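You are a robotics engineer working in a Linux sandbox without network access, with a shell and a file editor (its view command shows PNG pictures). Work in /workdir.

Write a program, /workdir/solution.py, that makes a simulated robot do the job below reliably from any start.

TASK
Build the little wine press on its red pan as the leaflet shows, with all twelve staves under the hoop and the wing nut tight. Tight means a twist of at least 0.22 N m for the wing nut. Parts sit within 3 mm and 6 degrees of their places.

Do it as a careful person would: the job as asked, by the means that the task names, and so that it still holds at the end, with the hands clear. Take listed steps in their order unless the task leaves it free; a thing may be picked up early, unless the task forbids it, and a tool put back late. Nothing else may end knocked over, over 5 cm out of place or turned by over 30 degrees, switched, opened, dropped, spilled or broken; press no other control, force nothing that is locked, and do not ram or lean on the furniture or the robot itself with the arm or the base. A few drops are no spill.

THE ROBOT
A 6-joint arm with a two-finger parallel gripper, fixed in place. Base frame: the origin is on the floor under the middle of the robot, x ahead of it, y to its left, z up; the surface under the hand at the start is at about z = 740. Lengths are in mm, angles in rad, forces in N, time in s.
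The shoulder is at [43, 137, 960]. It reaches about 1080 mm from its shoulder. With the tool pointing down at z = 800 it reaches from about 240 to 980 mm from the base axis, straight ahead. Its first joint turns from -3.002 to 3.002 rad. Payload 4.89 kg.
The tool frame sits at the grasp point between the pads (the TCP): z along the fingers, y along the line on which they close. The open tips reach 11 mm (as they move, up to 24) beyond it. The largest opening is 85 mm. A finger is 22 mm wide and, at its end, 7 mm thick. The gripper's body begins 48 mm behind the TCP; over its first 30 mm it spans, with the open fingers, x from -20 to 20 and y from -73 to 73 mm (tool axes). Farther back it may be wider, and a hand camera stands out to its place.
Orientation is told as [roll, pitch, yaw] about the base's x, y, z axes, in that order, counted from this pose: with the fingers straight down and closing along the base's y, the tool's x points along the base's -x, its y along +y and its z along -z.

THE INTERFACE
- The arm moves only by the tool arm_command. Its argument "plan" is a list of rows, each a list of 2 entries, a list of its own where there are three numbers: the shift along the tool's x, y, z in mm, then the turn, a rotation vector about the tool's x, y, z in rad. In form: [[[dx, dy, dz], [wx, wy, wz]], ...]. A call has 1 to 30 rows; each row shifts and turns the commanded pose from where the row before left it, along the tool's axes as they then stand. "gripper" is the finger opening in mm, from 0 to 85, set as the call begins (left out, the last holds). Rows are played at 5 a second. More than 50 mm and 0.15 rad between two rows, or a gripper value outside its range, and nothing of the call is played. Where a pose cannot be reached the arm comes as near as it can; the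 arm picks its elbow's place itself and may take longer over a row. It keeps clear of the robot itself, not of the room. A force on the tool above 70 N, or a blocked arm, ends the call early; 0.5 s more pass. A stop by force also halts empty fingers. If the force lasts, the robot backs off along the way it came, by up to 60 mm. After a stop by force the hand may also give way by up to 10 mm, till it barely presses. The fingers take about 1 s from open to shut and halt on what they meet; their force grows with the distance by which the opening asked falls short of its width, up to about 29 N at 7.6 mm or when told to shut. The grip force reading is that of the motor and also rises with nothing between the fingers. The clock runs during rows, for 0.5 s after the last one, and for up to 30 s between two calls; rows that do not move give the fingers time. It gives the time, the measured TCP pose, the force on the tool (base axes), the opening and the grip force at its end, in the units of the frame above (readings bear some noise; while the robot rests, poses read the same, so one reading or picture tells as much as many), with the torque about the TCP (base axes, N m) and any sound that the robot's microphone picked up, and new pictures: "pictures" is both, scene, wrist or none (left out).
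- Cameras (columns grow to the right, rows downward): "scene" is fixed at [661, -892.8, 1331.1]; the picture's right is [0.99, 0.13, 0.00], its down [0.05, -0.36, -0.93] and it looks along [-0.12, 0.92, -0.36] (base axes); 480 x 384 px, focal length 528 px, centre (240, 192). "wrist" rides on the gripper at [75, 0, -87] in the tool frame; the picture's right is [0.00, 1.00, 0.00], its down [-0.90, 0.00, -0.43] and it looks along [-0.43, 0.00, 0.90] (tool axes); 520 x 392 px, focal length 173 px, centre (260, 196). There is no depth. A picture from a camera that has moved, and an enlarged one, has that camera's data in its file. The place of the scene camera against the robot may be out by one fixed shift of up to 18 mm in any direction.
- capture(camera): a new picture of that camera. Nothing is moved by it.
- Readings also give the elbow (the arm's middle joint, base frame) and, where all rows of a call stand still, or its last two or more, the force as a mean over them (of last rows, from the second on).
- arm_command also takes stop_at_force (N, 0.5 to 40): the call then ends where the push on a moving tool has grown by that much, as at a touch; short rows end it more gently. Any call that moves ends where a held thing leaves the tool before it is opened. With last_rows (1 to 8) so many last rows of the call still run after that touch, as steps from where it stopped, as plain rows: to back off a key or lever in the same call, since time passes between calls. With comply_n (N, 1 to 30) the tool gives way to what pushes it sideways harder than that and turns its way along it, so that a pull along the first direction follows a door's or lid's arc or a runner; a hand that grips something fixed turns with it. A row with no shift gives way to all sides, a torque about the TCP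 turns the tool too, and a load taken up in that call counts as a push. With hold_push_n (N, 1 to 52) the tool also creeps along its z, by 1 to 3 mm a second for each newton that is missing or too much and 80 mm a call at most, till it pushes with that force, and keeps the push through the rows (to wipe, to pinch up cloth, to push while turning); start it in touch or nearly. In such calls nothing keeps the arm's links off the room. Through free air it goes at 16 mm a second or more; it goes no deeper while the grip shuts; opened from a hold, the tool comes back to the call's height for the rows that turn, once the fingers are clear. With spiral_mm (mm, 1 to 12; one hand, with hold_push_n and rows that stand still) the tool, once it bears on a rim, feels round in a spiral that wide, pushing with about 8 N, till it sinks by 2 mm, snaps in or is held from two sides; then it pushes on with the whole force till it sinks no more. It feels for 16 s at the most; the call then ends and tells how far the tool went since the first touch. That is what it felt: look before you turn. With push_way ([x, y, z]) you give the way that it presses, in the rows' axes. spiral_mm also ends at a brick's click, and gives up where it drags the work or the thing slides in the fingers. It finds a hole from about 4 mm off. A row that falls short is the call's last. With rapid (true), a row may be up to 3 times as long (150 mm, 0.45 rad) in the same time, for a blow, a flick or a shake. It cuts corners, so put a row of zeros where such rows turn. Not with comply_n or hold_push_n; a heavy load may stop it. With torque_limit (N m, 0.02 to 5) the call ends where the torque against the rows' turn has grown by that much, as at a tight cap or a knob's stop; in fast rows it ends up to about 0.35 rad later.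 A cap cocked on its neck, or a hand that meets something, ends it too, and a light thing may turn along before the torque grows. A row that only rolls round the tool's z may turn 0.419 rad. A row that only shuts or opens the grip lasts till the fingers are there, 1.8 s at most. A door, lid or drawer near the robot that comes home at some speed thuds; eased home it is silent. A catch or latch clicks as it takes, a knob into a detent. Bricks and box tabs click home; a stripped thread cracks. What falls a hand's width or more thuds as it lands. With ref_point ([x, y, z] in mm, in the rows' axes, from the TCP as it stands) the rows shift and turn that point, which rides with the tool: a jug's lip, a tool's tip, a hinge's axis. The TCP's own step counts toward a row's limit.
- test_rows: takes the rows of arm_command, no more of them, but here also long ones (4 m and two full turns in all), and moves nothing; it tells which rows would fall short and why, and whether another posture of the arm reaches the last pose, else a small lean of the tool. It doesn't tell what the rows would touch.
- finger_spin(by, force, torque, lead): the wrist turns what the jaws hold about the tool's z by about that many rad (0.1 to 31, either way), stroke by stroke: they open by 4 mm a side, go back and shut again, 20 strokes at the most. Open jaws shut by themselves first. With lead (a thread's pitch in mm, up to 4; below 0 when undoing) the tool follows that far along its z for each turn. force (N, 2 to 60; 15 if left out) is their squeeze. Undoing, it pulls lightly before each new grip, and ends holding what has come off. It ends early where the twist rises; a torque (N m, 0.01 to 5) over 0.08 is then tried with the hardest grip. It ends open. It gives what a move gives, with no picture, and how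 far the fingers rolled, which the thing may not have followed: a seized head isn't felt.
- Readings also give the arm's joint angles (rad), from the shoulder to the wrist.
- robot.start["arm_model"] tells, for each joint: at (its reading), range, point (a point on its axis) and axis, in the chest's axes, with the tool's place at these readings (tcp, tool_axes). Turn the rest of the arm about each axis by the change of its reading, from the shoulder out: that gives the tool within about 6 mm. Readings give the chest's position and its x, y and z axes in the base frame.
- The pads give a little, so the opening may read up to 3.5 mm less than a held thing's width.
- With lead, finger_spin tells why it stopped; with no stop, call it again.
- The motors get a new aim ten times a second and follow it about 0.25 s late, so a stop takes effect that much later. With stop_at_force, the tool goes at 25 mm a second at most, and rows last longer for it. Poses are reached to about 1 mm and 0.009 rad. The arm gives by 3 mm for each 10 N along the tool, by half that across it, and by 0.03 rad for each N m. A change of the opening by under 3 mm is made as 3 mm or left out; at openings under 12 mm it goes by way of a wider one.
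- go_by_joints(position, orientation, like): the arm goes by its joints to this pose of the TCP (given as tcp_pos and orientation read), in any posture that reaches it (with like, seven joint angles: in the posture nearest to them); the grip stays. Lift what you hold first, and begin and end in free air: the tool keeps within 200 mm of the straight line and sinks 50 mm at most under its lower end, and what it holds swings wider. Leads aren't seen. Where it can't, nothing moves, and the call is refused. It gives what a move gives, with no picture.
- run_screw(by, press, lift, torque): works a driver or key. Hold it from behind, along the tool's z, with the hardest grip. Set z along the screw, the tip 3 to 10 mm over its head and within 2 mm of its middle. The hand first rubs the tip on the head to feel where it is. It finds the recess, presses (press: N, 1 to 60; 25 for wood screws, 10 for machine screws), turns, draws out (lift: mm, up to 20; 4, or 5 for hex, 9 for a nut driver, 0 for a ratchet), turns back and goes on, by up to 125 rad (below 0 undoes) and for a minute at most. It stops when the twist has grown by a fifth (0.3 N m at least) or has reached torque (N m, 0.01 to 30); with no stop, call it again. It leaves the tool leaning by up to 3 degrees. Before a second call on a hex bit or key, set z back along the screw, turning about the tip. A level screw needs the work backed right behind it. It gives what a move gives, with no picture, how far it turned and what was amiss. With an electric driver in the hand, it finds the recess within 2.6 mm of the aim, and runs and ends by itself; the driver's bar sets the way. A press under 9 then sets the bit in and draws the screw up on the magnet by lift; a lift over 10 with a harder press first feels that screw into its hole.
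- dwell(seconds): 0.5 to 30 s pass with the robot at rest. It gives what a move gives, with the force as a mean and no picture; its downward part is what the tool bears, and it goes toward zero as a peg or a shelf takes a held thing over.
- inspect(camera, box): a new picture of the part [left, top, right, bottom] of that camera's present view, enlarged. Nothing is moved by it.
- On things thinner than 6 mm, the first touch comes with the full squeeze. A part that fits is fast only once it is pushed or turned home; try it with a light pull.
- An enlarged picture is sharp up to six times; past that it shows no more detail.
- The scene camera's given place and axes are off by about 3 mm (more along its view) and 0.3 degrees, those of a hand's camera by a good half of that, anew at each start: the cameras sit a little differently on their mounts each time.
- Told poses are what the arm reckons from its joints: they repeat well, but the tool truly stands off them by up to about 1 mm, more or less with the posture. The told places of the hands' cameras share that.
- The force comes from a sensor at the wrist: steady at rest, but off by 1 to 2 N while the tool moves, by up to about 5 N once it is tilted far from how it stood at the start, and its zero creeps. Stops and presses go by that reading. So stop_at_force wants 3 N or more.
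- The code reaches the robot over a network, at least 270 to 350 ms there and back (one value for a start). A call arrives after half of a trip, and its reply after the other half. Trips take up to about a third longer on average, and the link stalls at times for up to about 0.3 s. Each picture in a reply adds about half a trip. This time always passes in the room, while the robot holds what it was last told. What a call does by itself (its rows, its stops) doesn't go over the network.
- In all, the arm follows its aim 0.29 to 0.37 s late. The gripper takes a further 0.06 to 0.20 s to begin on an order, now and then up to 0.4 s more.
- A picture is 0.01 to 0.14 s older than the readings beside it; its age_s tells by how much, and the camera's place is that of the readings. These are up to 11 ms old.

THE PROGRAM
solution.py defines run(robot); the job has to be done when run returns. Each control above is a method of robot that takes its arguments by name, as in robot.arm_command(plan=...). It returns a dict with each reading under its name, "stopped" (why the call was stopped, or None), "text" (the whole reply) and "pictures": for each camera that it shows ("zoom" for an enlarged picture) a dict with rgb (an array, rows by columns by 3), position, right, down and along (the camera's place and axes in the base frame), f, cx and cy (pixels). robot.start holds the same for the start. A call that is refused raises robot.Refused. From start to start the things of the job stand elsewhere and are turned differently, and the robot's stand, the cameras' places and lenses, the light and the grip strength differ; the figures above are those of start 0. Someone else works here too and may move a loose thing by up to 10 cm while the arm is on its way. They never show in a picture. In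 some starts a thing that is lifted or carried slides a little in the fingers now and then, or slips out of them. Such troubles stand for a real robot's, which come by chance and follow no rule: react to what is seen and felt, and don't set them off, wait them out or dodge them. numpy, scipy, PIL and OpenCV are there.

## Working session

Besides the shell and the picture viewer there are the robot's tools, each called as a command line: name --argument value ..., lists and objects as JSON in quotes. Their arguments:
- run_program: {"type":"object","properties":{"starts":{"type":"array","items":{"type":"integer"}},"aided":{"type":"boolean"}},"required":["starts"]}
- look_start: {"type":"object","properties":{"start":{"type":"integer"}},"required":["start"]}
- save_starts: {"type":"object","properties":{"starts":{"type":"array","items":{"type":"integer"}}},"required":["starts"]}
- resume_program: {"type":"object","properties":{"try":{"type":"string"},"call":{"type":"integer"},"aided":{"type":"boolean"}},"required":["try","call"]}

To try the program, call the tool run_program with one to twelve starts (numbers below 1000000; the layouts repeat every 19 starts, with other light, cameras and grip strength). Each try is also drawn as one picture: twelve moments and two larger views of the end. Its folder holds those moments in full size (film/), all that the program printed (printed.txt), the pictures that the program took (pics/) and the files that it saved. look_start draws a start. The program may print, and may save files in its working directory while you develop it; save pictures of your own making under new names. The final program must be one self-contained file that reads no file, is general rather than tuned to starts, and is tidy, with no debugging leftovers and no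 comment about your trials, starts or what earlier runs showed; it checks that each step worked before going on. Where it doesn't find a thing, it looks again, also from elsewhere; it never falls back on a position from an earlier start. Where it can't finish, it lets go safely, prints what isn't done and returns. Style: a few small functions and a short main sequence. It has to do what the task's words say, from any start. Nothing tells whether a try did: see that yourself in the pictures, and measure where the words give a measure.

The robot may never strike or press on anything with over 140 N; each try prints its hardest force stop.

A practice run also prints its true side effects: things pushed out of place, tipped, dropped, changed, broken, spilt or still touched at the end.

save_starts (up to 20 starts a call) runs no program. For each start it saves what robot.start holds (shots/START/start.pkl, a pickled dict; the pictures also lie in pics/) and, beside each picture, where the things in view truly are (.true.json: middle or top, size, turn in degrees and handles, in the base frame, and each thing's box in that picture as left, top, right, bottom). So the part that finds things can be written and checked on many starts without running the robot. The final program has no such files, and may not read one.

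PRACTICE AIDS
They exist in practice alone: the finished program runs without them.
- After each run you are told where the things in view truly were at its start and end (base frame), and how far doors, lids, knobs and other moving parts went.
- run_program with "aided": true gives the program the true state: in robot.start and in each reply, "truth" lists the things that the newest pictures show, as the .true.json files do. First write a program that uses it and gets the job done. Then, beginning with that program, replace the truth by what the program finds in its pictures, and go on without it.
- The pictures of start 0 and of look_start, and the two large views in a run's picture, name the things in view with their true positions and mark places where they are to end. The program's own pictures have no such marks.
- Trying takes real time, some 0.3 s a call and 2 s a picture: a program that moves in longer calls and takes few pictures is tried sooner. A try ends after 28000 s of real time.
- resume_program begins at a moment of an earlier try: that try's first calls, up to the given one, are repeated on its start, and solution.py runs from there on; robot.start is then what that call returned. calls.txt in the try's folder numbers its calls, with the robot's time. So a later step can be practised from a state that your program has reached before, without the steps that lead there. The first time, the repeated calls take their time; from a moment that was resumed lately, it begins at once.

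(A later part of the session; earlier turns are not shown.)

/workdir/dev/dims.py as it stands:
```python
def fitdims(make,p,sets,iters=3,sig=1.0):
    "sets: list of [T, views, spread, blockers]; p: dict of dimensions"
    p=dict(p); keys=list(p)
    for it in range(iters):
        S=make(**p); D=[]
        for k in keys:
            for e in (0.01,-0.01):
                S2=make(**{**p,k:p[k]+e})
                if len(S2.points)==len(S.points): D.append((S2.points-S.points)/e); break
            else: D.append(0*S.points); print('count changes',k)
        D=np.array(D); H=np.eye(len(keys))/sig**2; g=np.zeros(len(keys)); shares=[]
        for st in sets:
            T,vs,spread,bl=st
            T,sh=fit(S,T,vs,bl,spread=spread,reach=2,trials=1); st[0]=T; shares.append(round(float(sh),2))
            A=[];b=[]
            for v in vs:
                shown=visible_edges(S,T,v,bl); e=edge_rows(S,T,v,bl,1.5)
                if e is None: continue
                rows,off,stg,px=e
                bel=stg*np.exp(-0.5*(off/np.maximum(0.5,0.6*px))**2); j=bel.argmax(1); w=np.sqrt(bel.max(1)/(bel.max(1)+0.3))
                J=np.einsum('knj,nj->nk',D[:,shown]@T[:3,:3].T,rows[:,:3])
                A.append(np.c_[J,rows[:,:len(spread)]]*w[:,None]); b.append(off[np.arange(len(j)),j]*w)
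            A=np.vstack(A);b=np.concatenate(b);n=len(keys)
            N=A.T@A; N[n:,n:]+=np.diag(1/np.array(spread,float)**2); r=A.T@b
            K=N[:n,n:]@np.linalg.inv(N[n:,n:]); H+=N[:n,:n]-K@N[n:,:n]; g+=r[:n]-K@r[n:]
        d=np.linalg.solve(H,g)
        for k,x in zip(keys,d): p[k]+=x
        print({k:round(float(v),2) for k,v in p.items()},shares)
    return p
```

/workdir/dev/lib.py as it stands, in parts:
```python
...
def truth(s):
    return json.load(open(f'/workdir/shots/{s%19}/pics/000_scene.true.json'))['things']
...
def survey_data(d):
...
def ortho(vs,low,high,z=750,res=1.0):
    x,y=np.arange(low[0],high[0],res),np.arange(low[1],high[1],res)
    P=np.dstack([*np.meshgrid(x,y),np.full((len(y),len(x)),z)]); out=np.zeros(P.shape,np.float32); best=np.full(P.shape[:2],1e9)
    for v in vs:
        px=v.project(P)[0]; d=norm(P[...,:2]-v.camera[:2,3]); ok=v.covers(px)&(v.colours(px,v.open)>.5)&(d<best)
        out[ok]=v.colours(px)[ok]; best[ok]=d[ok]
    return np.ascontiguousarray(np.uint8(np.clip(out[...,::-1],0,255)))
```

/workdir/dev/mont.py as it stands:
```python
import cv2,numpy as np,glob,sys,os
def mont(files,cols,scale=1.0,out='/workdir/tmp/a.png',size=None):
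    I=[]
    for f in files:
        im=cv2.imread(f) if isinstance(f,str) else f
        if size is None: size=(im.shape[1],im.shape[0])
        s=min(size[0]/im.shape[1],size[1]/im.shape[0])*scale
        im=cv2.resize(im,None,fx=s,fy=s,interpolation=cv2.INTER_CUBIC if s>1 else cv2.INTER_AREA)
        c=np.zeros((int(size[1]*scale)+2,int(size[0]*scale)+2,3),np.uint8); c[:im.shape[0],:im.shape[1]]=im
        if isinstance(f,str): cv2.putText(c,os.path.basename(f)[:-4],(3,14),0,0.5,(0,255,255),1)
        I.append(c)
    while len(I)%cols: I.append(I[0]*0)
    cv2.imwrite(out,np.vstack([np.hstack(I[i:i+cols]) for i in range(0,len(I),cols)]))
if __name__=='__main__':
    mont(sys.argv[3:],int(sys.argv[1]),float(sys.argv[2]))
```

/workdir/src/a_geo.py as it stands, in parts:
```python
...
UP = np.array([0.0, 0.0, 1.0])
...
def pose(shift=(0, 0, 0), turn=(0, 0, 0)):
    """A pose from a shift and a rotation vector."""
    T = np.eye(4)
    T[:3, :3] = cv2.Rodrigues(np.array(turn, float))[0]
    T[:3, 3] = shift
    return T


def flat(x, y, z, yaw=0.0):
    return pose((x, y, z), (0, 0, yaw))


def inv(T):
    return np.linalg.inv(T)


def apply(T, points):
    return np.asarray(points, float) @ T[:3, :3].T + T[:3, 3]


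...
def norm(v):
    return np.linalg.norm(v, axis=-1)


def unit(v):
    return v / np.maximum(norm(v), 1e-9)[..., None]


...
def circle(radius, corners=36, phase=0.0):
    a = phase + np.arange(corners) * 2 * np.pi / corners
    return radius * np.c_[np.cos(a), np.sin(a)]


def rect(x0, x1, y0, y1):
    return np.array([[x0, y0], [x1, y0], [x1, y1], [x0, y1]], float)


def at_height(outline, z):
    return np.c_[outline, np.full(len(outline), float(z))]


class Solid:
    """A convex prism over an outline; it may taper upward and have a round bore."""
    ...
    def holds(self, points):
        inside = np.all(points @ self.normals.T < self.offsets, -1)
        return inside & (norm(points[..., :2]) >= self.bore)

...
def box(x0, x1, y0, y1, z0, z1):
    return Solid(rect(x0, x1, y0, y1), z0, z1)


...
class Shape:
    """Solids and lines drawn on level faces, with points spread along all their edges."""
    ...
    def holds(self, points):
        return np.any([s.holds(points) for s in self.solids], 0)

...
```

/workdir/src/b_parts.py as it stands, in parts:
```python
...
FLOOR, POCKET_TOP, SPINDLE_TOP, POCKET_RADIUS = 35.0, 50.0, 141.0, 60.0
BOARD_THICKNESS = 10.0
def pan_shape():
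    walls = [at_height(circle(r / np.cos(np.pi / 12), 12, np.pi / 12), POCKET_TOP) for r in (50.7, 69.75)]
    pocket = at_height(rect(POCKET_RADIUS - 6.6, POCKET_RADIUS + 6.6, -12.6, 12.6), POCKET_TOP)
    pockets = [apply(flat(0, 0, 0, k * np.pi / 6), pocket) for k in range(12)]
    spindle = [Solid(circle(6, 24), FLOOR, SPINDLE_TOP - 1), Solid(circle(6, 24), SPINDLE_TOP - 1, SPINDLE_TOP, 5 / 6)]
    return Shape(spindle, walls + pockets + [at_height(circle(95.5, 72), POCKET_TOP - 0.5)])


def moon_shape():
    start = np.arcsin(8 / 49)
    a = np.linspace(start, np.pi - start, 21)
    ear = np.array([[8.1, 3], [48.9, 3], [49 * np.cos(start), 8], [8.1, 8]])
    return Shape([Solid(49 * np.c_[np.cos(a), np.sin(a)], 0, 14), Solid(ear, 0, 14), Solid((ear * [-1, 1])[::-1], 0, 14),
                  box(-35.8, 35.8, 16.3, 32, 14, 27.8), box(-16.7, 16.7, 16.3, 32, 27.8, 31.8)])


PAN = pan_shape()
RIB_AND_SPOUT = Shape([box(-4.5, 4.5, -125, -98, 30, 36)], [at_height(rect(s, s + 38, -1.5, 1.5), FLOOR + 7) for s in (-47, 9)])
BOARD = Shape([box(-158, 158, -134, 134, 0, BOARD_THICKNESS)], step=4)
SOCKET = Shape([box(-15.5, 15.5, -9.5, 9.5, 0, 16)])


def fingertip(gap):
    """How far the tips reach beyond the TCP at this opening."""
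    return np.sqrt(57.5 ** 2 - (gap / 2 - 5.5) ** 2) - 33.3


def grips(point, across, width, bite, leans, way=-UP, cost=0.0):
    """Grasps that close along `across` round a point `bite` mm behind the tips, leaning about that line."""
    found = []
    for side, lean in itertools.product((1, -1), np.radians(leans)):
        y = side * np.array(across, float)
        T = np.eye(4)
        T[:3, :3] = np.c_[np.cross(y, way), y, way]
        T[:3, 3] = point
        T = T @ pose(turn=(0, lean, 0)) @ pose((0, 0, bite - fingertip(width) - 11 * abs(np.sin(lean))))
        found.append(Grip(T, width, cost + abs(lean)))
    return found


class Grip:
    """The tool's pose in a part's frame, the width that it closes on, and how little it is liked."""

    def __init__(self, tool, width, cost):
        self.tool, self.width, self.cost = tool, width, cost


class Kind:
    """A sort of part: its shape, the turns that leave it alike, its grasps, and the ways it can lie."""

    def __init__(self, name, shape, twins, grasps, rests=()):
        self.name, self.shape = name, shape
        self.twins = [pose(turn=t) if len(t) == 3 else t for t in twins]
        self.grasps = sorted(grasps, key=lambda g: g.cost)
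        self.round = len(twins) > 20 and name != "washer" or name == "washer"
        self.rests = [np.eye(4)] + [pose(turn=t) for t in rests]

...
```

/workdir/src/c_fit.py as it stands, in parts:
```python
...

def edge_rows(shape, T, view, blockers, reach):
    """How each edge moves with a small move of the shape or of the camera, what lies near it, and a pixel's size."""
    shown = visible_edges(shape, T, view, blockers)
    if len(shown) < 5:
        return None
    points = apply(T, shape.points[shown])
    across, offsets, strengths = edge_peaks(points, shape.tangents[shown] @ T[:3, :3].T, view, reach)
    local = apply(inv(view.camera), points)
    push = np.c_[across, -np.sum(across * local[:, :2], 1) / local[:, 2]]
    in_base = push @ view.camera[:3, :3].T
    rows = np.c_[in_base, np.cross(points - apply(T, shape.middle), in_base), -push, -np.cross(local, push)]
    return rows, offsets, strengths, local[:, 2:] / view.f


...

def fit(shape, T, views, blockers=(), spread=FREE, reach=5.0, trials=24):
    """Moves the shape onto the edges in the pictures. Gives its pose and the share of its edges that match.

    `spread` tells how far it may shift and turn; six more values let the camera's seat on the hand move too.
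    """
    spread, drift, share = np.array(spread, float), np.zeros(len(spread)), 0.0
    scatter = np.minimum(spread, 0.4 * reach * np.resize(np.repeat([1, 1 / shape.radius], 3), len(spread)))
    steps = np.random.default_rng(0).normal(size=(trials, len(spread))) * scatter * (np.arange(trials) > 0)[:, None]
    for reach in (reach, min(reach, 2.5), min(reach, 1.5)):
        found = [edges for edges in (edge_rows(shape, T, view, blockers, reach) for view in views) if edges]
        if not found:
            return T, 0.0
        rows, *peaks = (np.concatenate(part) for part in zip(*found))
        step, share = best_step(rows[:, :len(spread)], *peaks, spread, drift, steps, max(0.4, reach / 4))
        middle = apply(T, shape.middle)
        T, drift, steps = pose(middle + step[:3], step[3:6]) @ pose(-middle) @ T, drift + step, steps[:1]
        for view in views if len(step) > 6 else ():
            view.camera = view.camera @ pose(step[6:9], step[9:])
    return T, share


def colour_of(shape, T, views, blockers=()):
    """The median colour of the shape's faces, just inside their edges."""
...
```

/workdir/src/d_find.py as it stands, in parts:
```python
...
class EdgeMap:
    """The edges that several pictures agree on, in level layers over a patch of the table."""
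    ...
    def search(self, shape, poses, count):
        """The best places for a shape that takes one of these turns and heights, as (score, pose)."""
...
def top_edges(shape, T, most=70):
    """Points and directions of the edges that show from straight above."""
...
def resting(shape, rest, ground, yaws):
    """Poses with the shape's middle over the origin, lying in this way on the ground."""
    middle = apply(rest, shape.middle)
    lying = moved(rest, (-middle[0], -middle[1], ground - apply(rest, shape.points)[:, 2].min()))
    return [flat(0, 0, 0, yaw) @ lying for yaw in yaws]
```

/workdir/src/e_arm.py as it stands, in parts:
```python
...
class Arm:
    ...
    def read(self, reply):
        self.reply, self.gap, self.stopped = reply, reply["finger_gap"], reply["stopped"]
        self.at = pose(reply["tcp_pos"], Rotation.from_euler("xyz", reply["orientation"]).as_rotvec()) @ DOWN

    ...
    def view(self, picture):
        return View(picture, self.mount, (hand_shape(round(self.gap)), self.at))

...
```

View /workdir/tmp/a.png

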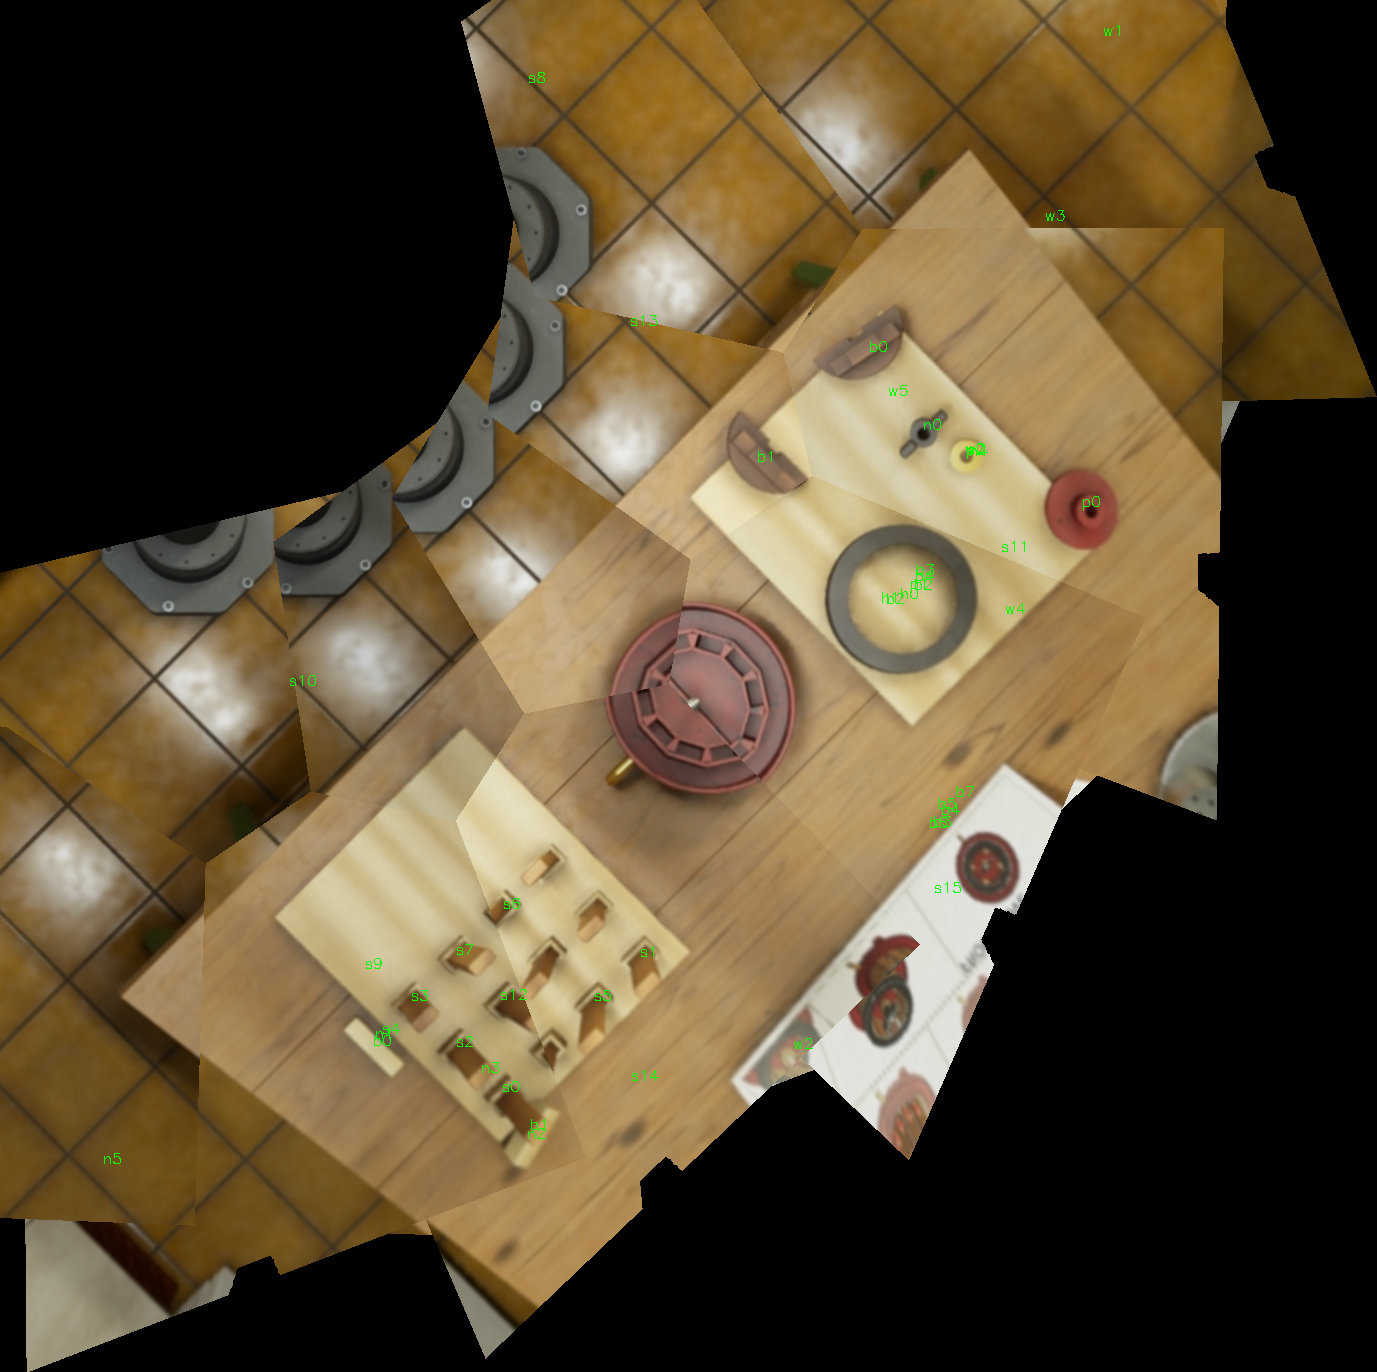

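```bash
cd /workdir; python3 - <<'E'
s=open('src/b_parts.py').read()
i=s.index('PAN = pan_shape()')
s=s[:i]+'''PAN = pan_shape()
PAN_BODY = Shape([Solid(circle(97), 0, POCKET_TOP), Solid(circle(6), POCKET_TOP, SPINDLE_TOP), box(-6, 6, -128, -95, 0, 40)], step=9)
RIB_AND_SPOUT = Shape([box(-4.5, 4.5, -125, -98, 30, 36)], [at_height(rect(s, s + 38, -1.5, 1.5), FLOOR + 7) for s in (-47, 9)])
BOARD = Shape([box(-158, 158, -134, 134, 0, BOARD_THICKNESS)], step=4)
SOCKET = Shape([box(-9.5, 9.5, -15.5, 15.5, -42.5, -26.5)])


def fingertip(gap):
    """How far the tips reach beyond the TCP at this opening."""
    return np.sqrt(57.5 ** 2 - (gap / 2 - 5.5) ** 2) - 33.3


class Grip:
    """The tool's pose in a part's frame, the width that it closes on, and how little it is liked."""

    def __init__(self, tool, width, cost):
        self.tool, self.width, self.cost = tool, width, cost


def grips(point, across, width, bite, leans, cost=0.0):
    """Grips from above that close along `across`, lean about that line, and reach `bite` mm below the point."""
    found = []
    for side, lean in itertools.product((1, -1), np.radians(leans)):
        y = side * np.array(across, float)
        T = pose(point)
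        T[:3, :3] = np.c_[np.cross(y, -UP), y, -UP]
        T = T @ pose(turn=(0, lean, 0)) @ pose((0, 0, bite - fingertip(width) - 11 * abs(np.sin(lean)) * (abs(lean) < 0.6)))
        found.append(Grip(T, width, cost + abs(lean)))
    return found


class Kind:
    """A sort of part: its shape, the turns that leave it alike, its grips, and the other ways it can lie."""

    def __init__(self, name, shape, twins, grips, rests=()):
        self.name, self.shape, self.twins = name, shape, twins
        self.grips = sorted(grips, key=lambda grip: grip.cost)
        self.rests = [np.eye(4)] + [pose(turn=turn) for turn in rests]

    def lying(self, grounds, rests=None):
        """All the poses in which the part can lie on these grounds, with its middle over the origin."""
        poses = []
        for rest in self.rests[:rests]:
            alike = sum((rest @ twin @ inv(rest))[2, 2] > 0.99 for twin in self.twins)
            size = norm(apply(rest, self.shape.points - self.shape.middle)[:, :2]).max()
            yaws = np.arange(0, 2 * np.pi / alike, 6 / size) if alike < 12 else [0]
            poses += [T for ground in grounds for T in resting(self.shape, rest, ground, yaws)]
        return poses


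def spins(count):
    return [flat(0, 0, 0, 2 * np.pi * k / count) for k in range(count)]


def both(first, second):
    return [a @ b for a in first for b in second]


X, Y = (1, 0, 0), (0, 1, 0)
OVER = [np.eye(4), pose(turn=(np.pi, 0, 0))]
LEANS = (0, 8, -8, 16, -16, 24, -24, 32, -32)
STEEP = (40, -40, 50, -50, 58, -58, 66, -66)

MOON = Kind("half-moon board", moon_shape(), spins(1),
            grips((0, 25.5, 22), X, 72, 5, LEANS)
            + [g for x in (-24, 24) for g in grips((x, 24.2, 22), Y, 16, 5, LEANS, cost=0.5)],
            [(np.pi / 2, 0, 0), (np.pi * 0.8, 0, 0), (np.pi * 1.15, 0, 0)])
BLOCK = Kind("pale block", Shape([box(-9, 9, -33, 33, -9, 9)]),
             both(OVER, [pose(turn=(0, k * np.pi / 2, 0)) for k in range(4)]),
             grips((0, 0, 0), Y, 66, 5, LEANS)
             + [g for y in (0, 12, 24) for g in grips((0, y, 0), X, 18, 3, LEANS, cost=0.5)],
             [(np.pi / 2, 0, 0)])
PLATE = Kind("red plate", Shape([Solid(circle(37.8, 48), 0, 7, bore=6.7), Solid(circle(15), 7, 21, bore=6.7)]), spins(24),
             grips((0, 0, 14), Y, 30, 5, LEANS), [(np.pi, 0, 0)])
STAVE = Kind("oak stave", Shape([box(-6, 6, -12, 12, -42.5, 42.5)]), both(OVER, spins(2)),
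             grips((0, 0, 34), X, 12, 12, LEANS + STEEP) + grips((0, 0, 34), Y, 24, 7, LEANS + STEEP, cost=0.3),
             [(0, np.pi / 2, 0), (np.pi / 2, 0, 0)])
HOOP = Kind("hoop", Shape([Solid(circle(74.9, 72), 0, 16.5, 71.4 / 74.9, bore=53)]), spins(24),
            grips((0, 63.5, 10), Y, 21, 7, LEANS), [(np.pi, 0, 0)])
WASHER = Kind("brass washer", Shape([Solid(circle(16), -4.5, 4.5, bore=6.7)], step=1.5), both(OVER, spins(24)),
              grips((0, 0, 0), Y, 32, 2.5, LEANS), [(np.pi / 2, 0, 0)])
NUT = Kind("wing nut", Shape([Solid(circle(13), 0, 26, bore=6.5), box(12, 28.8, -4.2, 4.2, 11.8, 31.7),
                              box(-28.8, -12, -4.2, 4.2, 11.8, 31.7)], step=1.5), spins(2),
           grips((0, 0, 22), X, 58, 8, LEANS + STEEP), [(np.pi / 2, 0, 0), (np.pi, 0, 0)])
RACKED = Kind("stave in its socket", Shape(STAVE.shape.solids + SOCKET.solids), spins(2), [])
'''
open('src/b_parts.py','w').write(s)
s=open('src/c_fit.py').read()
s=s.replace('''def edge_rows(shape, T, view, blockers, reach):
    """How each edge moves with a small move of the shape or of the camera, what lies near it, and a pixel's size."""''','''def edge_rows(shape, T, view, blockers, reach, frame):
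    """How each edge moves with a small move of the frame or of the camera, what lies near it, and a pixel's size."""''')
s=s.replace('''    in_base = push @ view.camera[:3, :3].T
    rows = np.c_[in_base, np.cross(points - apply(T, shape.middle), in_base), -push, -np.cross(local, push)]
''','''    framed = push @ view.camera[:3, :3].T @ frame[:3, :3]
    rows = np.c_[framed, np.cross(apply(inv(frame), points), framed), -push, -np.cross(local, push)]
''')
s=s.replace("reach=5.0, trials=24):","reach=5.0, trials=24, frame=None):").replace('''`spread` tells how far it may shift and turn; six more values let the camera's seat on the hand move too.
    """
''','''`spread` tells how far it may shift and turn, along the axes of `frame` or else about its middle; six more
    values let the camera's seat on the hand move too.
    """
    frame = pose(apply(T, shape.middle)) if frame is None else frame
''').replace("edge_rows(shape, T, view, blockers, reach) for","edge_rows(shape, T, view, blockers, reach, frame) for").replace('''        middle = apply(T, shape.middle)
        T, drift, steps = pose(middle + step[:3], step[3:6]) @ pose(-middle) @ T, drift + step, steps[:1]
''','''        T, drift, steps = frame @ pose(step[:3], step[3:6]) @ inv(frame) @ T, drift + step, steps[:1]
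        frame = frame @ pose(step[:3])
''')
open('src/c_fit.py','w').write(s)
s=open('dev/dims.py').read()
s=s.replace("edge_rows(S,T,v,bl,1.5)","edge_rows(S,T,v,bl,1.5,pose(apply(T,S.middle)))")
open('dev/dims.py','w').write(s)
E
cat > src/g_bench.py <<'E'


# ---------------------------------------------------------------- what stands on the table

class Thing:
    """A part and where it is."""

    def __init__(self, kind, T, share=1.0):
        self.kind, self.T, self.share = kind, T, share

    @property
    def middle(self):
        return apply(self.T, self.kind.shape.middle)

    def overlaps(self, shape, T):
        core = self.kind.shape.points - 2 * unit(self.kind.shape.first + self.kind.shape.second)
        return np.mean(shape.holds(apply(inv(T) @ self.T, core))) > 0.08


def candidates(edges, kind, poses, count, blockers=()):
    """The likeliest places of a part in the pictures, the best first."""
    found = [Thing(kind, *fit(kind.shape, T, edges.views, blockers, SETTLED, 6)) for _, T in edges.search(kind.shape, poses, count)]
    return sorted(found, key=lambda thing: -thing.share)


SETTLED = (5, 5, 5, 0.15, 0.15, 0.3)
KIT = ((HOOP, 1), (MOON, 2), (PLATE, 1), (NUT, 1), (WASHER, 1), (BLOCK, 2))


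class Bench:
    """The pan, the boards and sockets that the parts come on, the loose parts, and those that are in place."""

    def __init__(self, pan):
        self.pan, self.table = pan, pan[2, 3]
        self.grounds = self.table, self.table + BOARD_THICKNESS
        self.boards, self.sockets, self.loose, self.built = [], [], [], []

    def bodies(self, without=None):
        """Shape and pose of everything that stands on the table or its boards."""
        things = [(thing.kind.shape, thing.T) for thing in self.loose + self.built if thing is not without]
        return things + [(PAN_BODY, self.pan)] + [(SOCKET, T) for T in self.sockets]

    def is_new(self, thing):
        return not any(thing.overlaps(shape, T) or norm(thing.middle - apply(T, shape.middle)) < 20 for shape, T in self.bodies())

    def take_stock(self, views):
        low, high = self.pan[:2, 3] - 650, self.pan[:2, 3] + 650
        coarse, edges = EdgeMap(views, low, high, 4), EdgeMap(views, low, high, 2)
        poses = [flat(0, 0, self.table, yaw) for yaw in np.arange(0, np.pi, 0.03)]
        for T, _ in sorted((fit(BOARD, T, views, (), LEVEL, 8) for _, T in coarse.search(BOARD, poses, 12)), key=lambda item: -item[1]):
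            if len(self.boards) < 2 and all(norm(T[:3, 3] - other[:3, 3]) > 260 for other in self.boards):
                self.boards.append(T); print("board", T[:3,3].round(), round(_,2))
        for thing in candidates(edges, RACKED, RACKED.lying(self.grounds[1:]), 50):
            if len(self.sockets) < 12 and self.is_new(thing):
                self.sockets.append(thing.T)
                self.loose.append(Thing(STAVE, thing.T, thing.share))
            elif self.is_new(thing): print('next stave', round(thing.share,2)); break
        for kind, count in KIT:
            found = candidates(edges, kind, kind.lying(self.grounds, 2 if kind is NUT else 1), 6 * count, self.bodies())
            self.loose += itertools.islice(filter(self.is_new, found), count)
            print(kind.name, [(round(float(t.share),2), colour_of(kind.shape,t.T,views).round().astype(int).tolist(), t in self.loose) for t in found if t in self.loose or self.is_new(t)][:count+1])
E
cat > tmp/t.py <<'E'
exec(open('/workdir/dev/lib.py').read())
ims=[]
for d in sys.argv[1:]:
    pan,vs,wide=survey_data(d); t=time.time(); print(d)
    b=Bench(pan); b.take_stock(vs); print('time',round(time.time()-t),[round(float(t.share),2) for t in b.loose[:12]])
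    tr=truth(int(d.split('start')[1]))
    print('err',[round(float(min(norm(t.middle-x['centre']) for t in b.loose)),1) for x in tr[1:]])
    low,high=pan[:2,3]-600,pan[:2,3]+600
    im=ortho(vs,low,high)
    for sh,T in b.bodies()+[(BOARD,T) for T in b.boards]:
        for p in top_edges(sh,T,200)[0]: cv2.circle(im,tuple(np.int32(p[:2]-low)),1,(0,255,0),-1)
    ims.append(im)
mont(ims,3,0.42)
E
python3 tmp/t.py runs/012_start{19,21,22,25,26,27}
```

```text
runs/012_start19
board [245. 640. 740.] 0.58
board [668. 209. 740.] 0.5
next stave 0.44
hoop [(0.8, [118, 105, 83], True)]
half-moon board [(0.61, [146, 111, 84], True), (0.61, [135, 105, 80], True), (0.21, [224, 196, 142], False)]
red plate [(0.68, [169, 94, 75], True), (0.26, [225, 197, 136], False)]
wing nut [(0.57, [107, 94, 77], True), (0.37, [48, 22, 7], False)]
brass washer [(0.72, [178, 132, 53], True), (0.21, [232, 213, 167], False)]
pale block [(0.65, [238, 228, 193], True), (0.64, [232, 213, 164], True), (0.44, [146, 109, 58], False)]
time 23 [0.54, 0.52, 0.5, 0.5, 0.49, 0.49, 0.47, 0.46, 0.45, 0.45, 0.45, 0.44]
err [1.5, 3.3, 1.0, 1.1, 3.9, 64.2, 64.1, 1.8, 1.2, 2.9, 65.1, 1.9, 1.6, 1.1, 1.0]
runs/012_start21
board [618. 176. 738.] 0.51
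board [ 621. -419.  738.] 0.48
next stave 0.42
hoop [(0.82, [105, 95, 77], True)]
half-moon board [(0.64, [120, 95, 73], True), (0.6, [124, 96, 71], True), (0.22, [206, 181, 128], False)]
red plate [(0.69, [125, 70, 56], True), (0.45, [164, 132, 115], False)]
wing nut [(0.6, [90, 79, 64], True), (0.43, [166, 128, 111], False)]
brass washer [(0.72, [178, 141, 59], True), (0.48, [199, 197, 188], False)]
pale block [(0.72, [250, 232, 183], True), (0.71, [234, 208, 152], True), (0.49, [175, 138, 95], False)]
time 24 [0.54, 0.51, 0.49, 0.48, 0.47, 0.47, 0.45, 0.45, 0.45, 0.44, 0.43, 0.43]
err [2.8, 3.5, 63.8, 3.5, 3.1, 3.6, 2.0, 2.7, 2.3, 3.4, 1.7, 6.2, 2.1, 2.6, 2.5]
runs/012_start22
board [316. 706. 739.] 0.62
board [731. 290. 739.] 0.55
next stave 0.49
hoop [(0.85, [99, 90, 69], True)]
half-moon board [(0.67, [126, 102, 79], True), (0.63, [118, 93, 68], True), (0.23, [194, 177, 130], False)]
red plate [(0.73, [138, 73, 58], True), (0.39, [114, 76, 68], False)]
wing nut [(0.61, [92, 83, 65], True), (0.32, [198, 178, 124], False)]
brass washer [(0.71, [138, 105, 43], True), (0.39, [160, 136, 114], False)]
pale block [(0.75, [189, 161, 103], True), (0.69, [200, 189, 150], True), (0.54, [155, 123, 76], False)]
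time 25 [0.61, 0.57, 0.56, 0.55, 0.55, 0.53, 0.52, 0.51, 0.51, 0.51, 0.5, 0.5]
err [2.8, 2.7, 64.6, 3.7, 3.0, 3.6, 64.4, 64.5, 2.7, 2.4, 63.7, 3.2, 0.9, 1.7, 1.0]
runs/012_start25
board [625. 124. 740.] 0.64
board [ 629. -494.  740.] 0.62
next stave 0.46
hoop [(0.88, [112, 106, 88], True)]
half-moon board [(0.7, [136, 110, 92], True), (0.67, [134, 110, 91], True), (0.24, [217, 200, 159], False)]
red plate [(0.77, [138, 80, 72], True), (0.18, [153, 115, 47], False)]
wing nut [(0.65, [95, 92, 83], True), (0.38, [220, 227, 230], False)]
brass washer [(0.8, [176, 142, 61], True), (0.51, [222, 228, 230], False)]
pale block [(0.77, [236, 233, 198], True), (0.7, [229, 223, 196], True), (0.5, [173, 139, 96], False)]
time 24 [0.56, 0.54, 0.52, 0.52, 0.52, 0.5, 0.5, 0.49, 0.49, 0.49, 0.48, 0.46]
err [3.1, 2.3, 2.4, 2.4, 2.3, 63.5, 2.8, 3.4, 1.7, 2.5, 2.9, 3.6, 1.1, 1.6, 1.3]
runs/012_start26
board [302. 700. 739.] 0.62
board [739. 283. 739.] 0.58
next stave 0.48
hoop [(0.83, [126, 113, 88], True), (0.2, [141, 99, 42], False)]
half-moon board [(0.63, [153, 116, 87], True), (0.59, [139, 107, 81], True), (0.31, [207, 161, 102], False)]
red plate [(0.43, [158, 85, 64], True), (0.25, [146, 104, 30], False)]
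wing nut [(0.31, [219, 189, 136], True), (0.26, [170, 123, 54], False)]
brass washer [(0.76, [179, 136, 51], True), (0.34, [129, 86, 31], False)]
pale block [(0.67, [253, 246, 195], True), (0.65, [254, 253, 217], True), (0.41, [203, 158, 100], False)]
time 25 [0.63, 0.59, 0.57, 0.52, 0.52, 0.51, 0.51, 0.5, 0.49, 0.49, 0.48, 0.48]
err [2.2, 2.7, 3.9, 64.6, 2.1, 64.6, 2.4, 3.0, 1.7, 2.2, 3.6, 2.2, 0.7, 2.0, 1.0]
runs/012_start27
board [275. 671. 740.] 0.6
board [706. 249. 740.] 0.48
next stave 0.47
hoop [(0.81, [136, 119, 91], True)]
half-moon board [(0.65, [149, 110, 78], True), (0.64, [165, 127, 95], True), (0.24, [254, 254, 192], False)]
red plate [(0.71, [193, 98, 75], True), (0.25, [254, 253, 181], False)]
wing nut [(0.55, [119, 102, 77], True), (0.21, [253, 251, 203], False)]
brass washer [(0.75, [249, 212, 87], True), (0.51, [216, 189, 149], False)]
pale block [(0.62, [254, 254, 199], True), (0.6, [255, 254, 226], True), (0.35, [246, 241, 227], False)]
time 26 [0.58, 0.55, 0.53, 0.52, 0.51, 0.51, 0.5, 0.5, 0.49, 0.49, 0.49, 0.48]
err [3.3, 2.7, 3.5, 2.5, 2.5, 3.2, 62.6, 63.6, 2.5, 3.0, 3.3, 2.1, 0.9, 1.4, 1.3]
```

View /workdir/tmp/a.png

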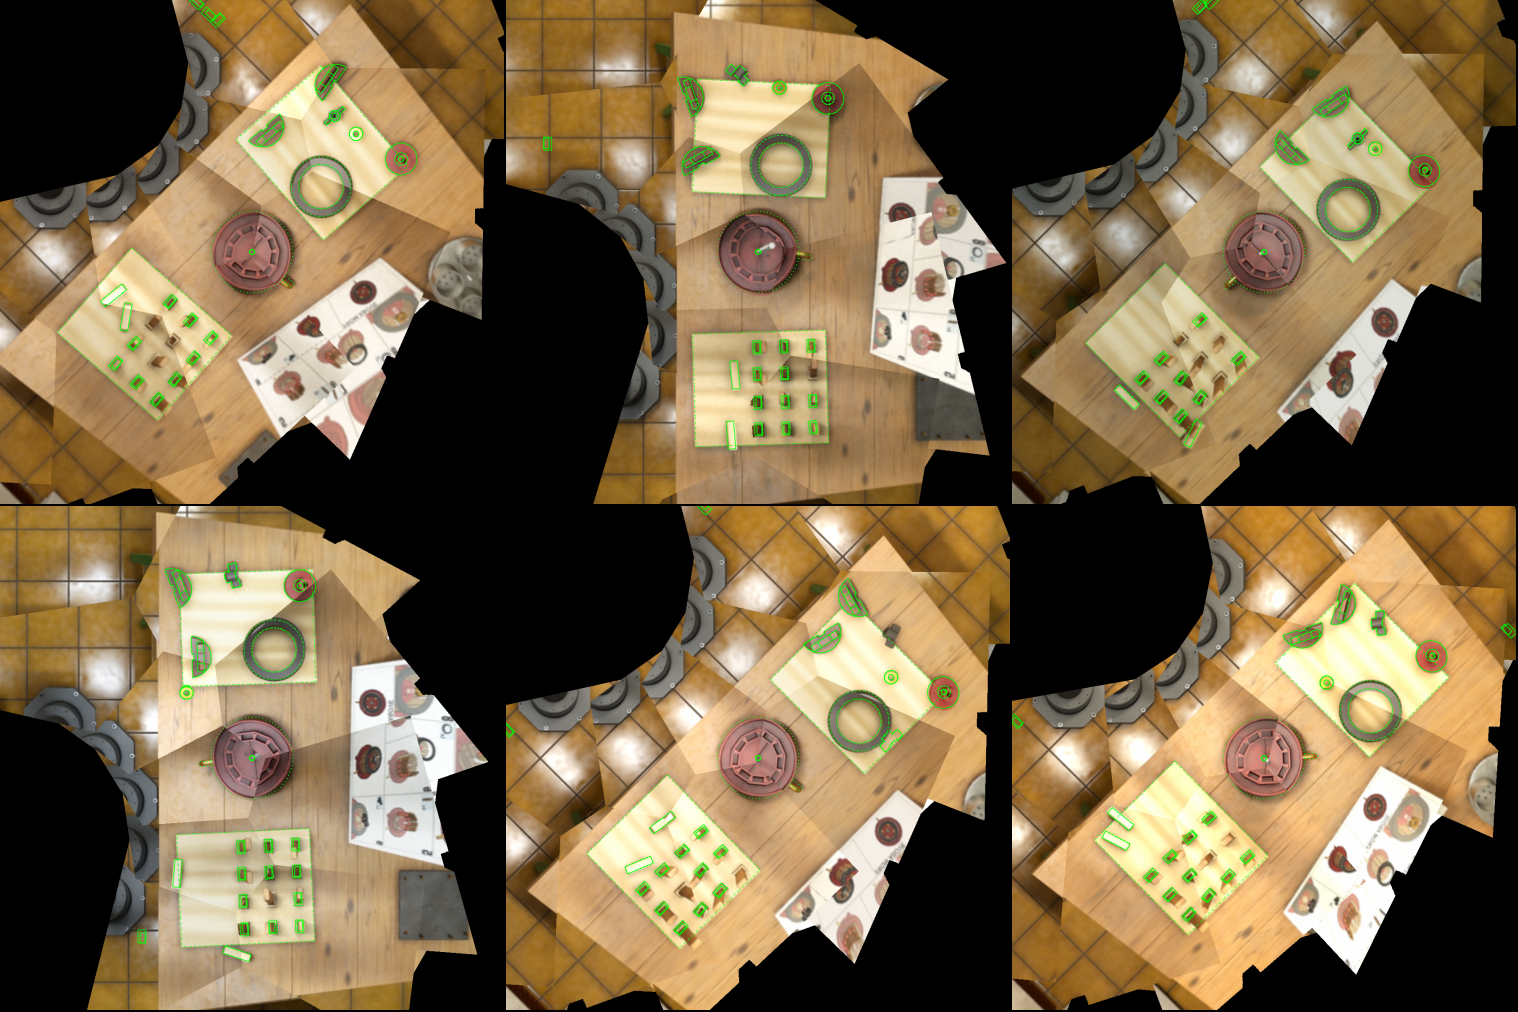

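```bash
cd /workdir; python3 dev/mont.py 4 0.6 $(ls runs/005_start1/pics/*zoom.png | head -16)
```

```text
(no output)
```

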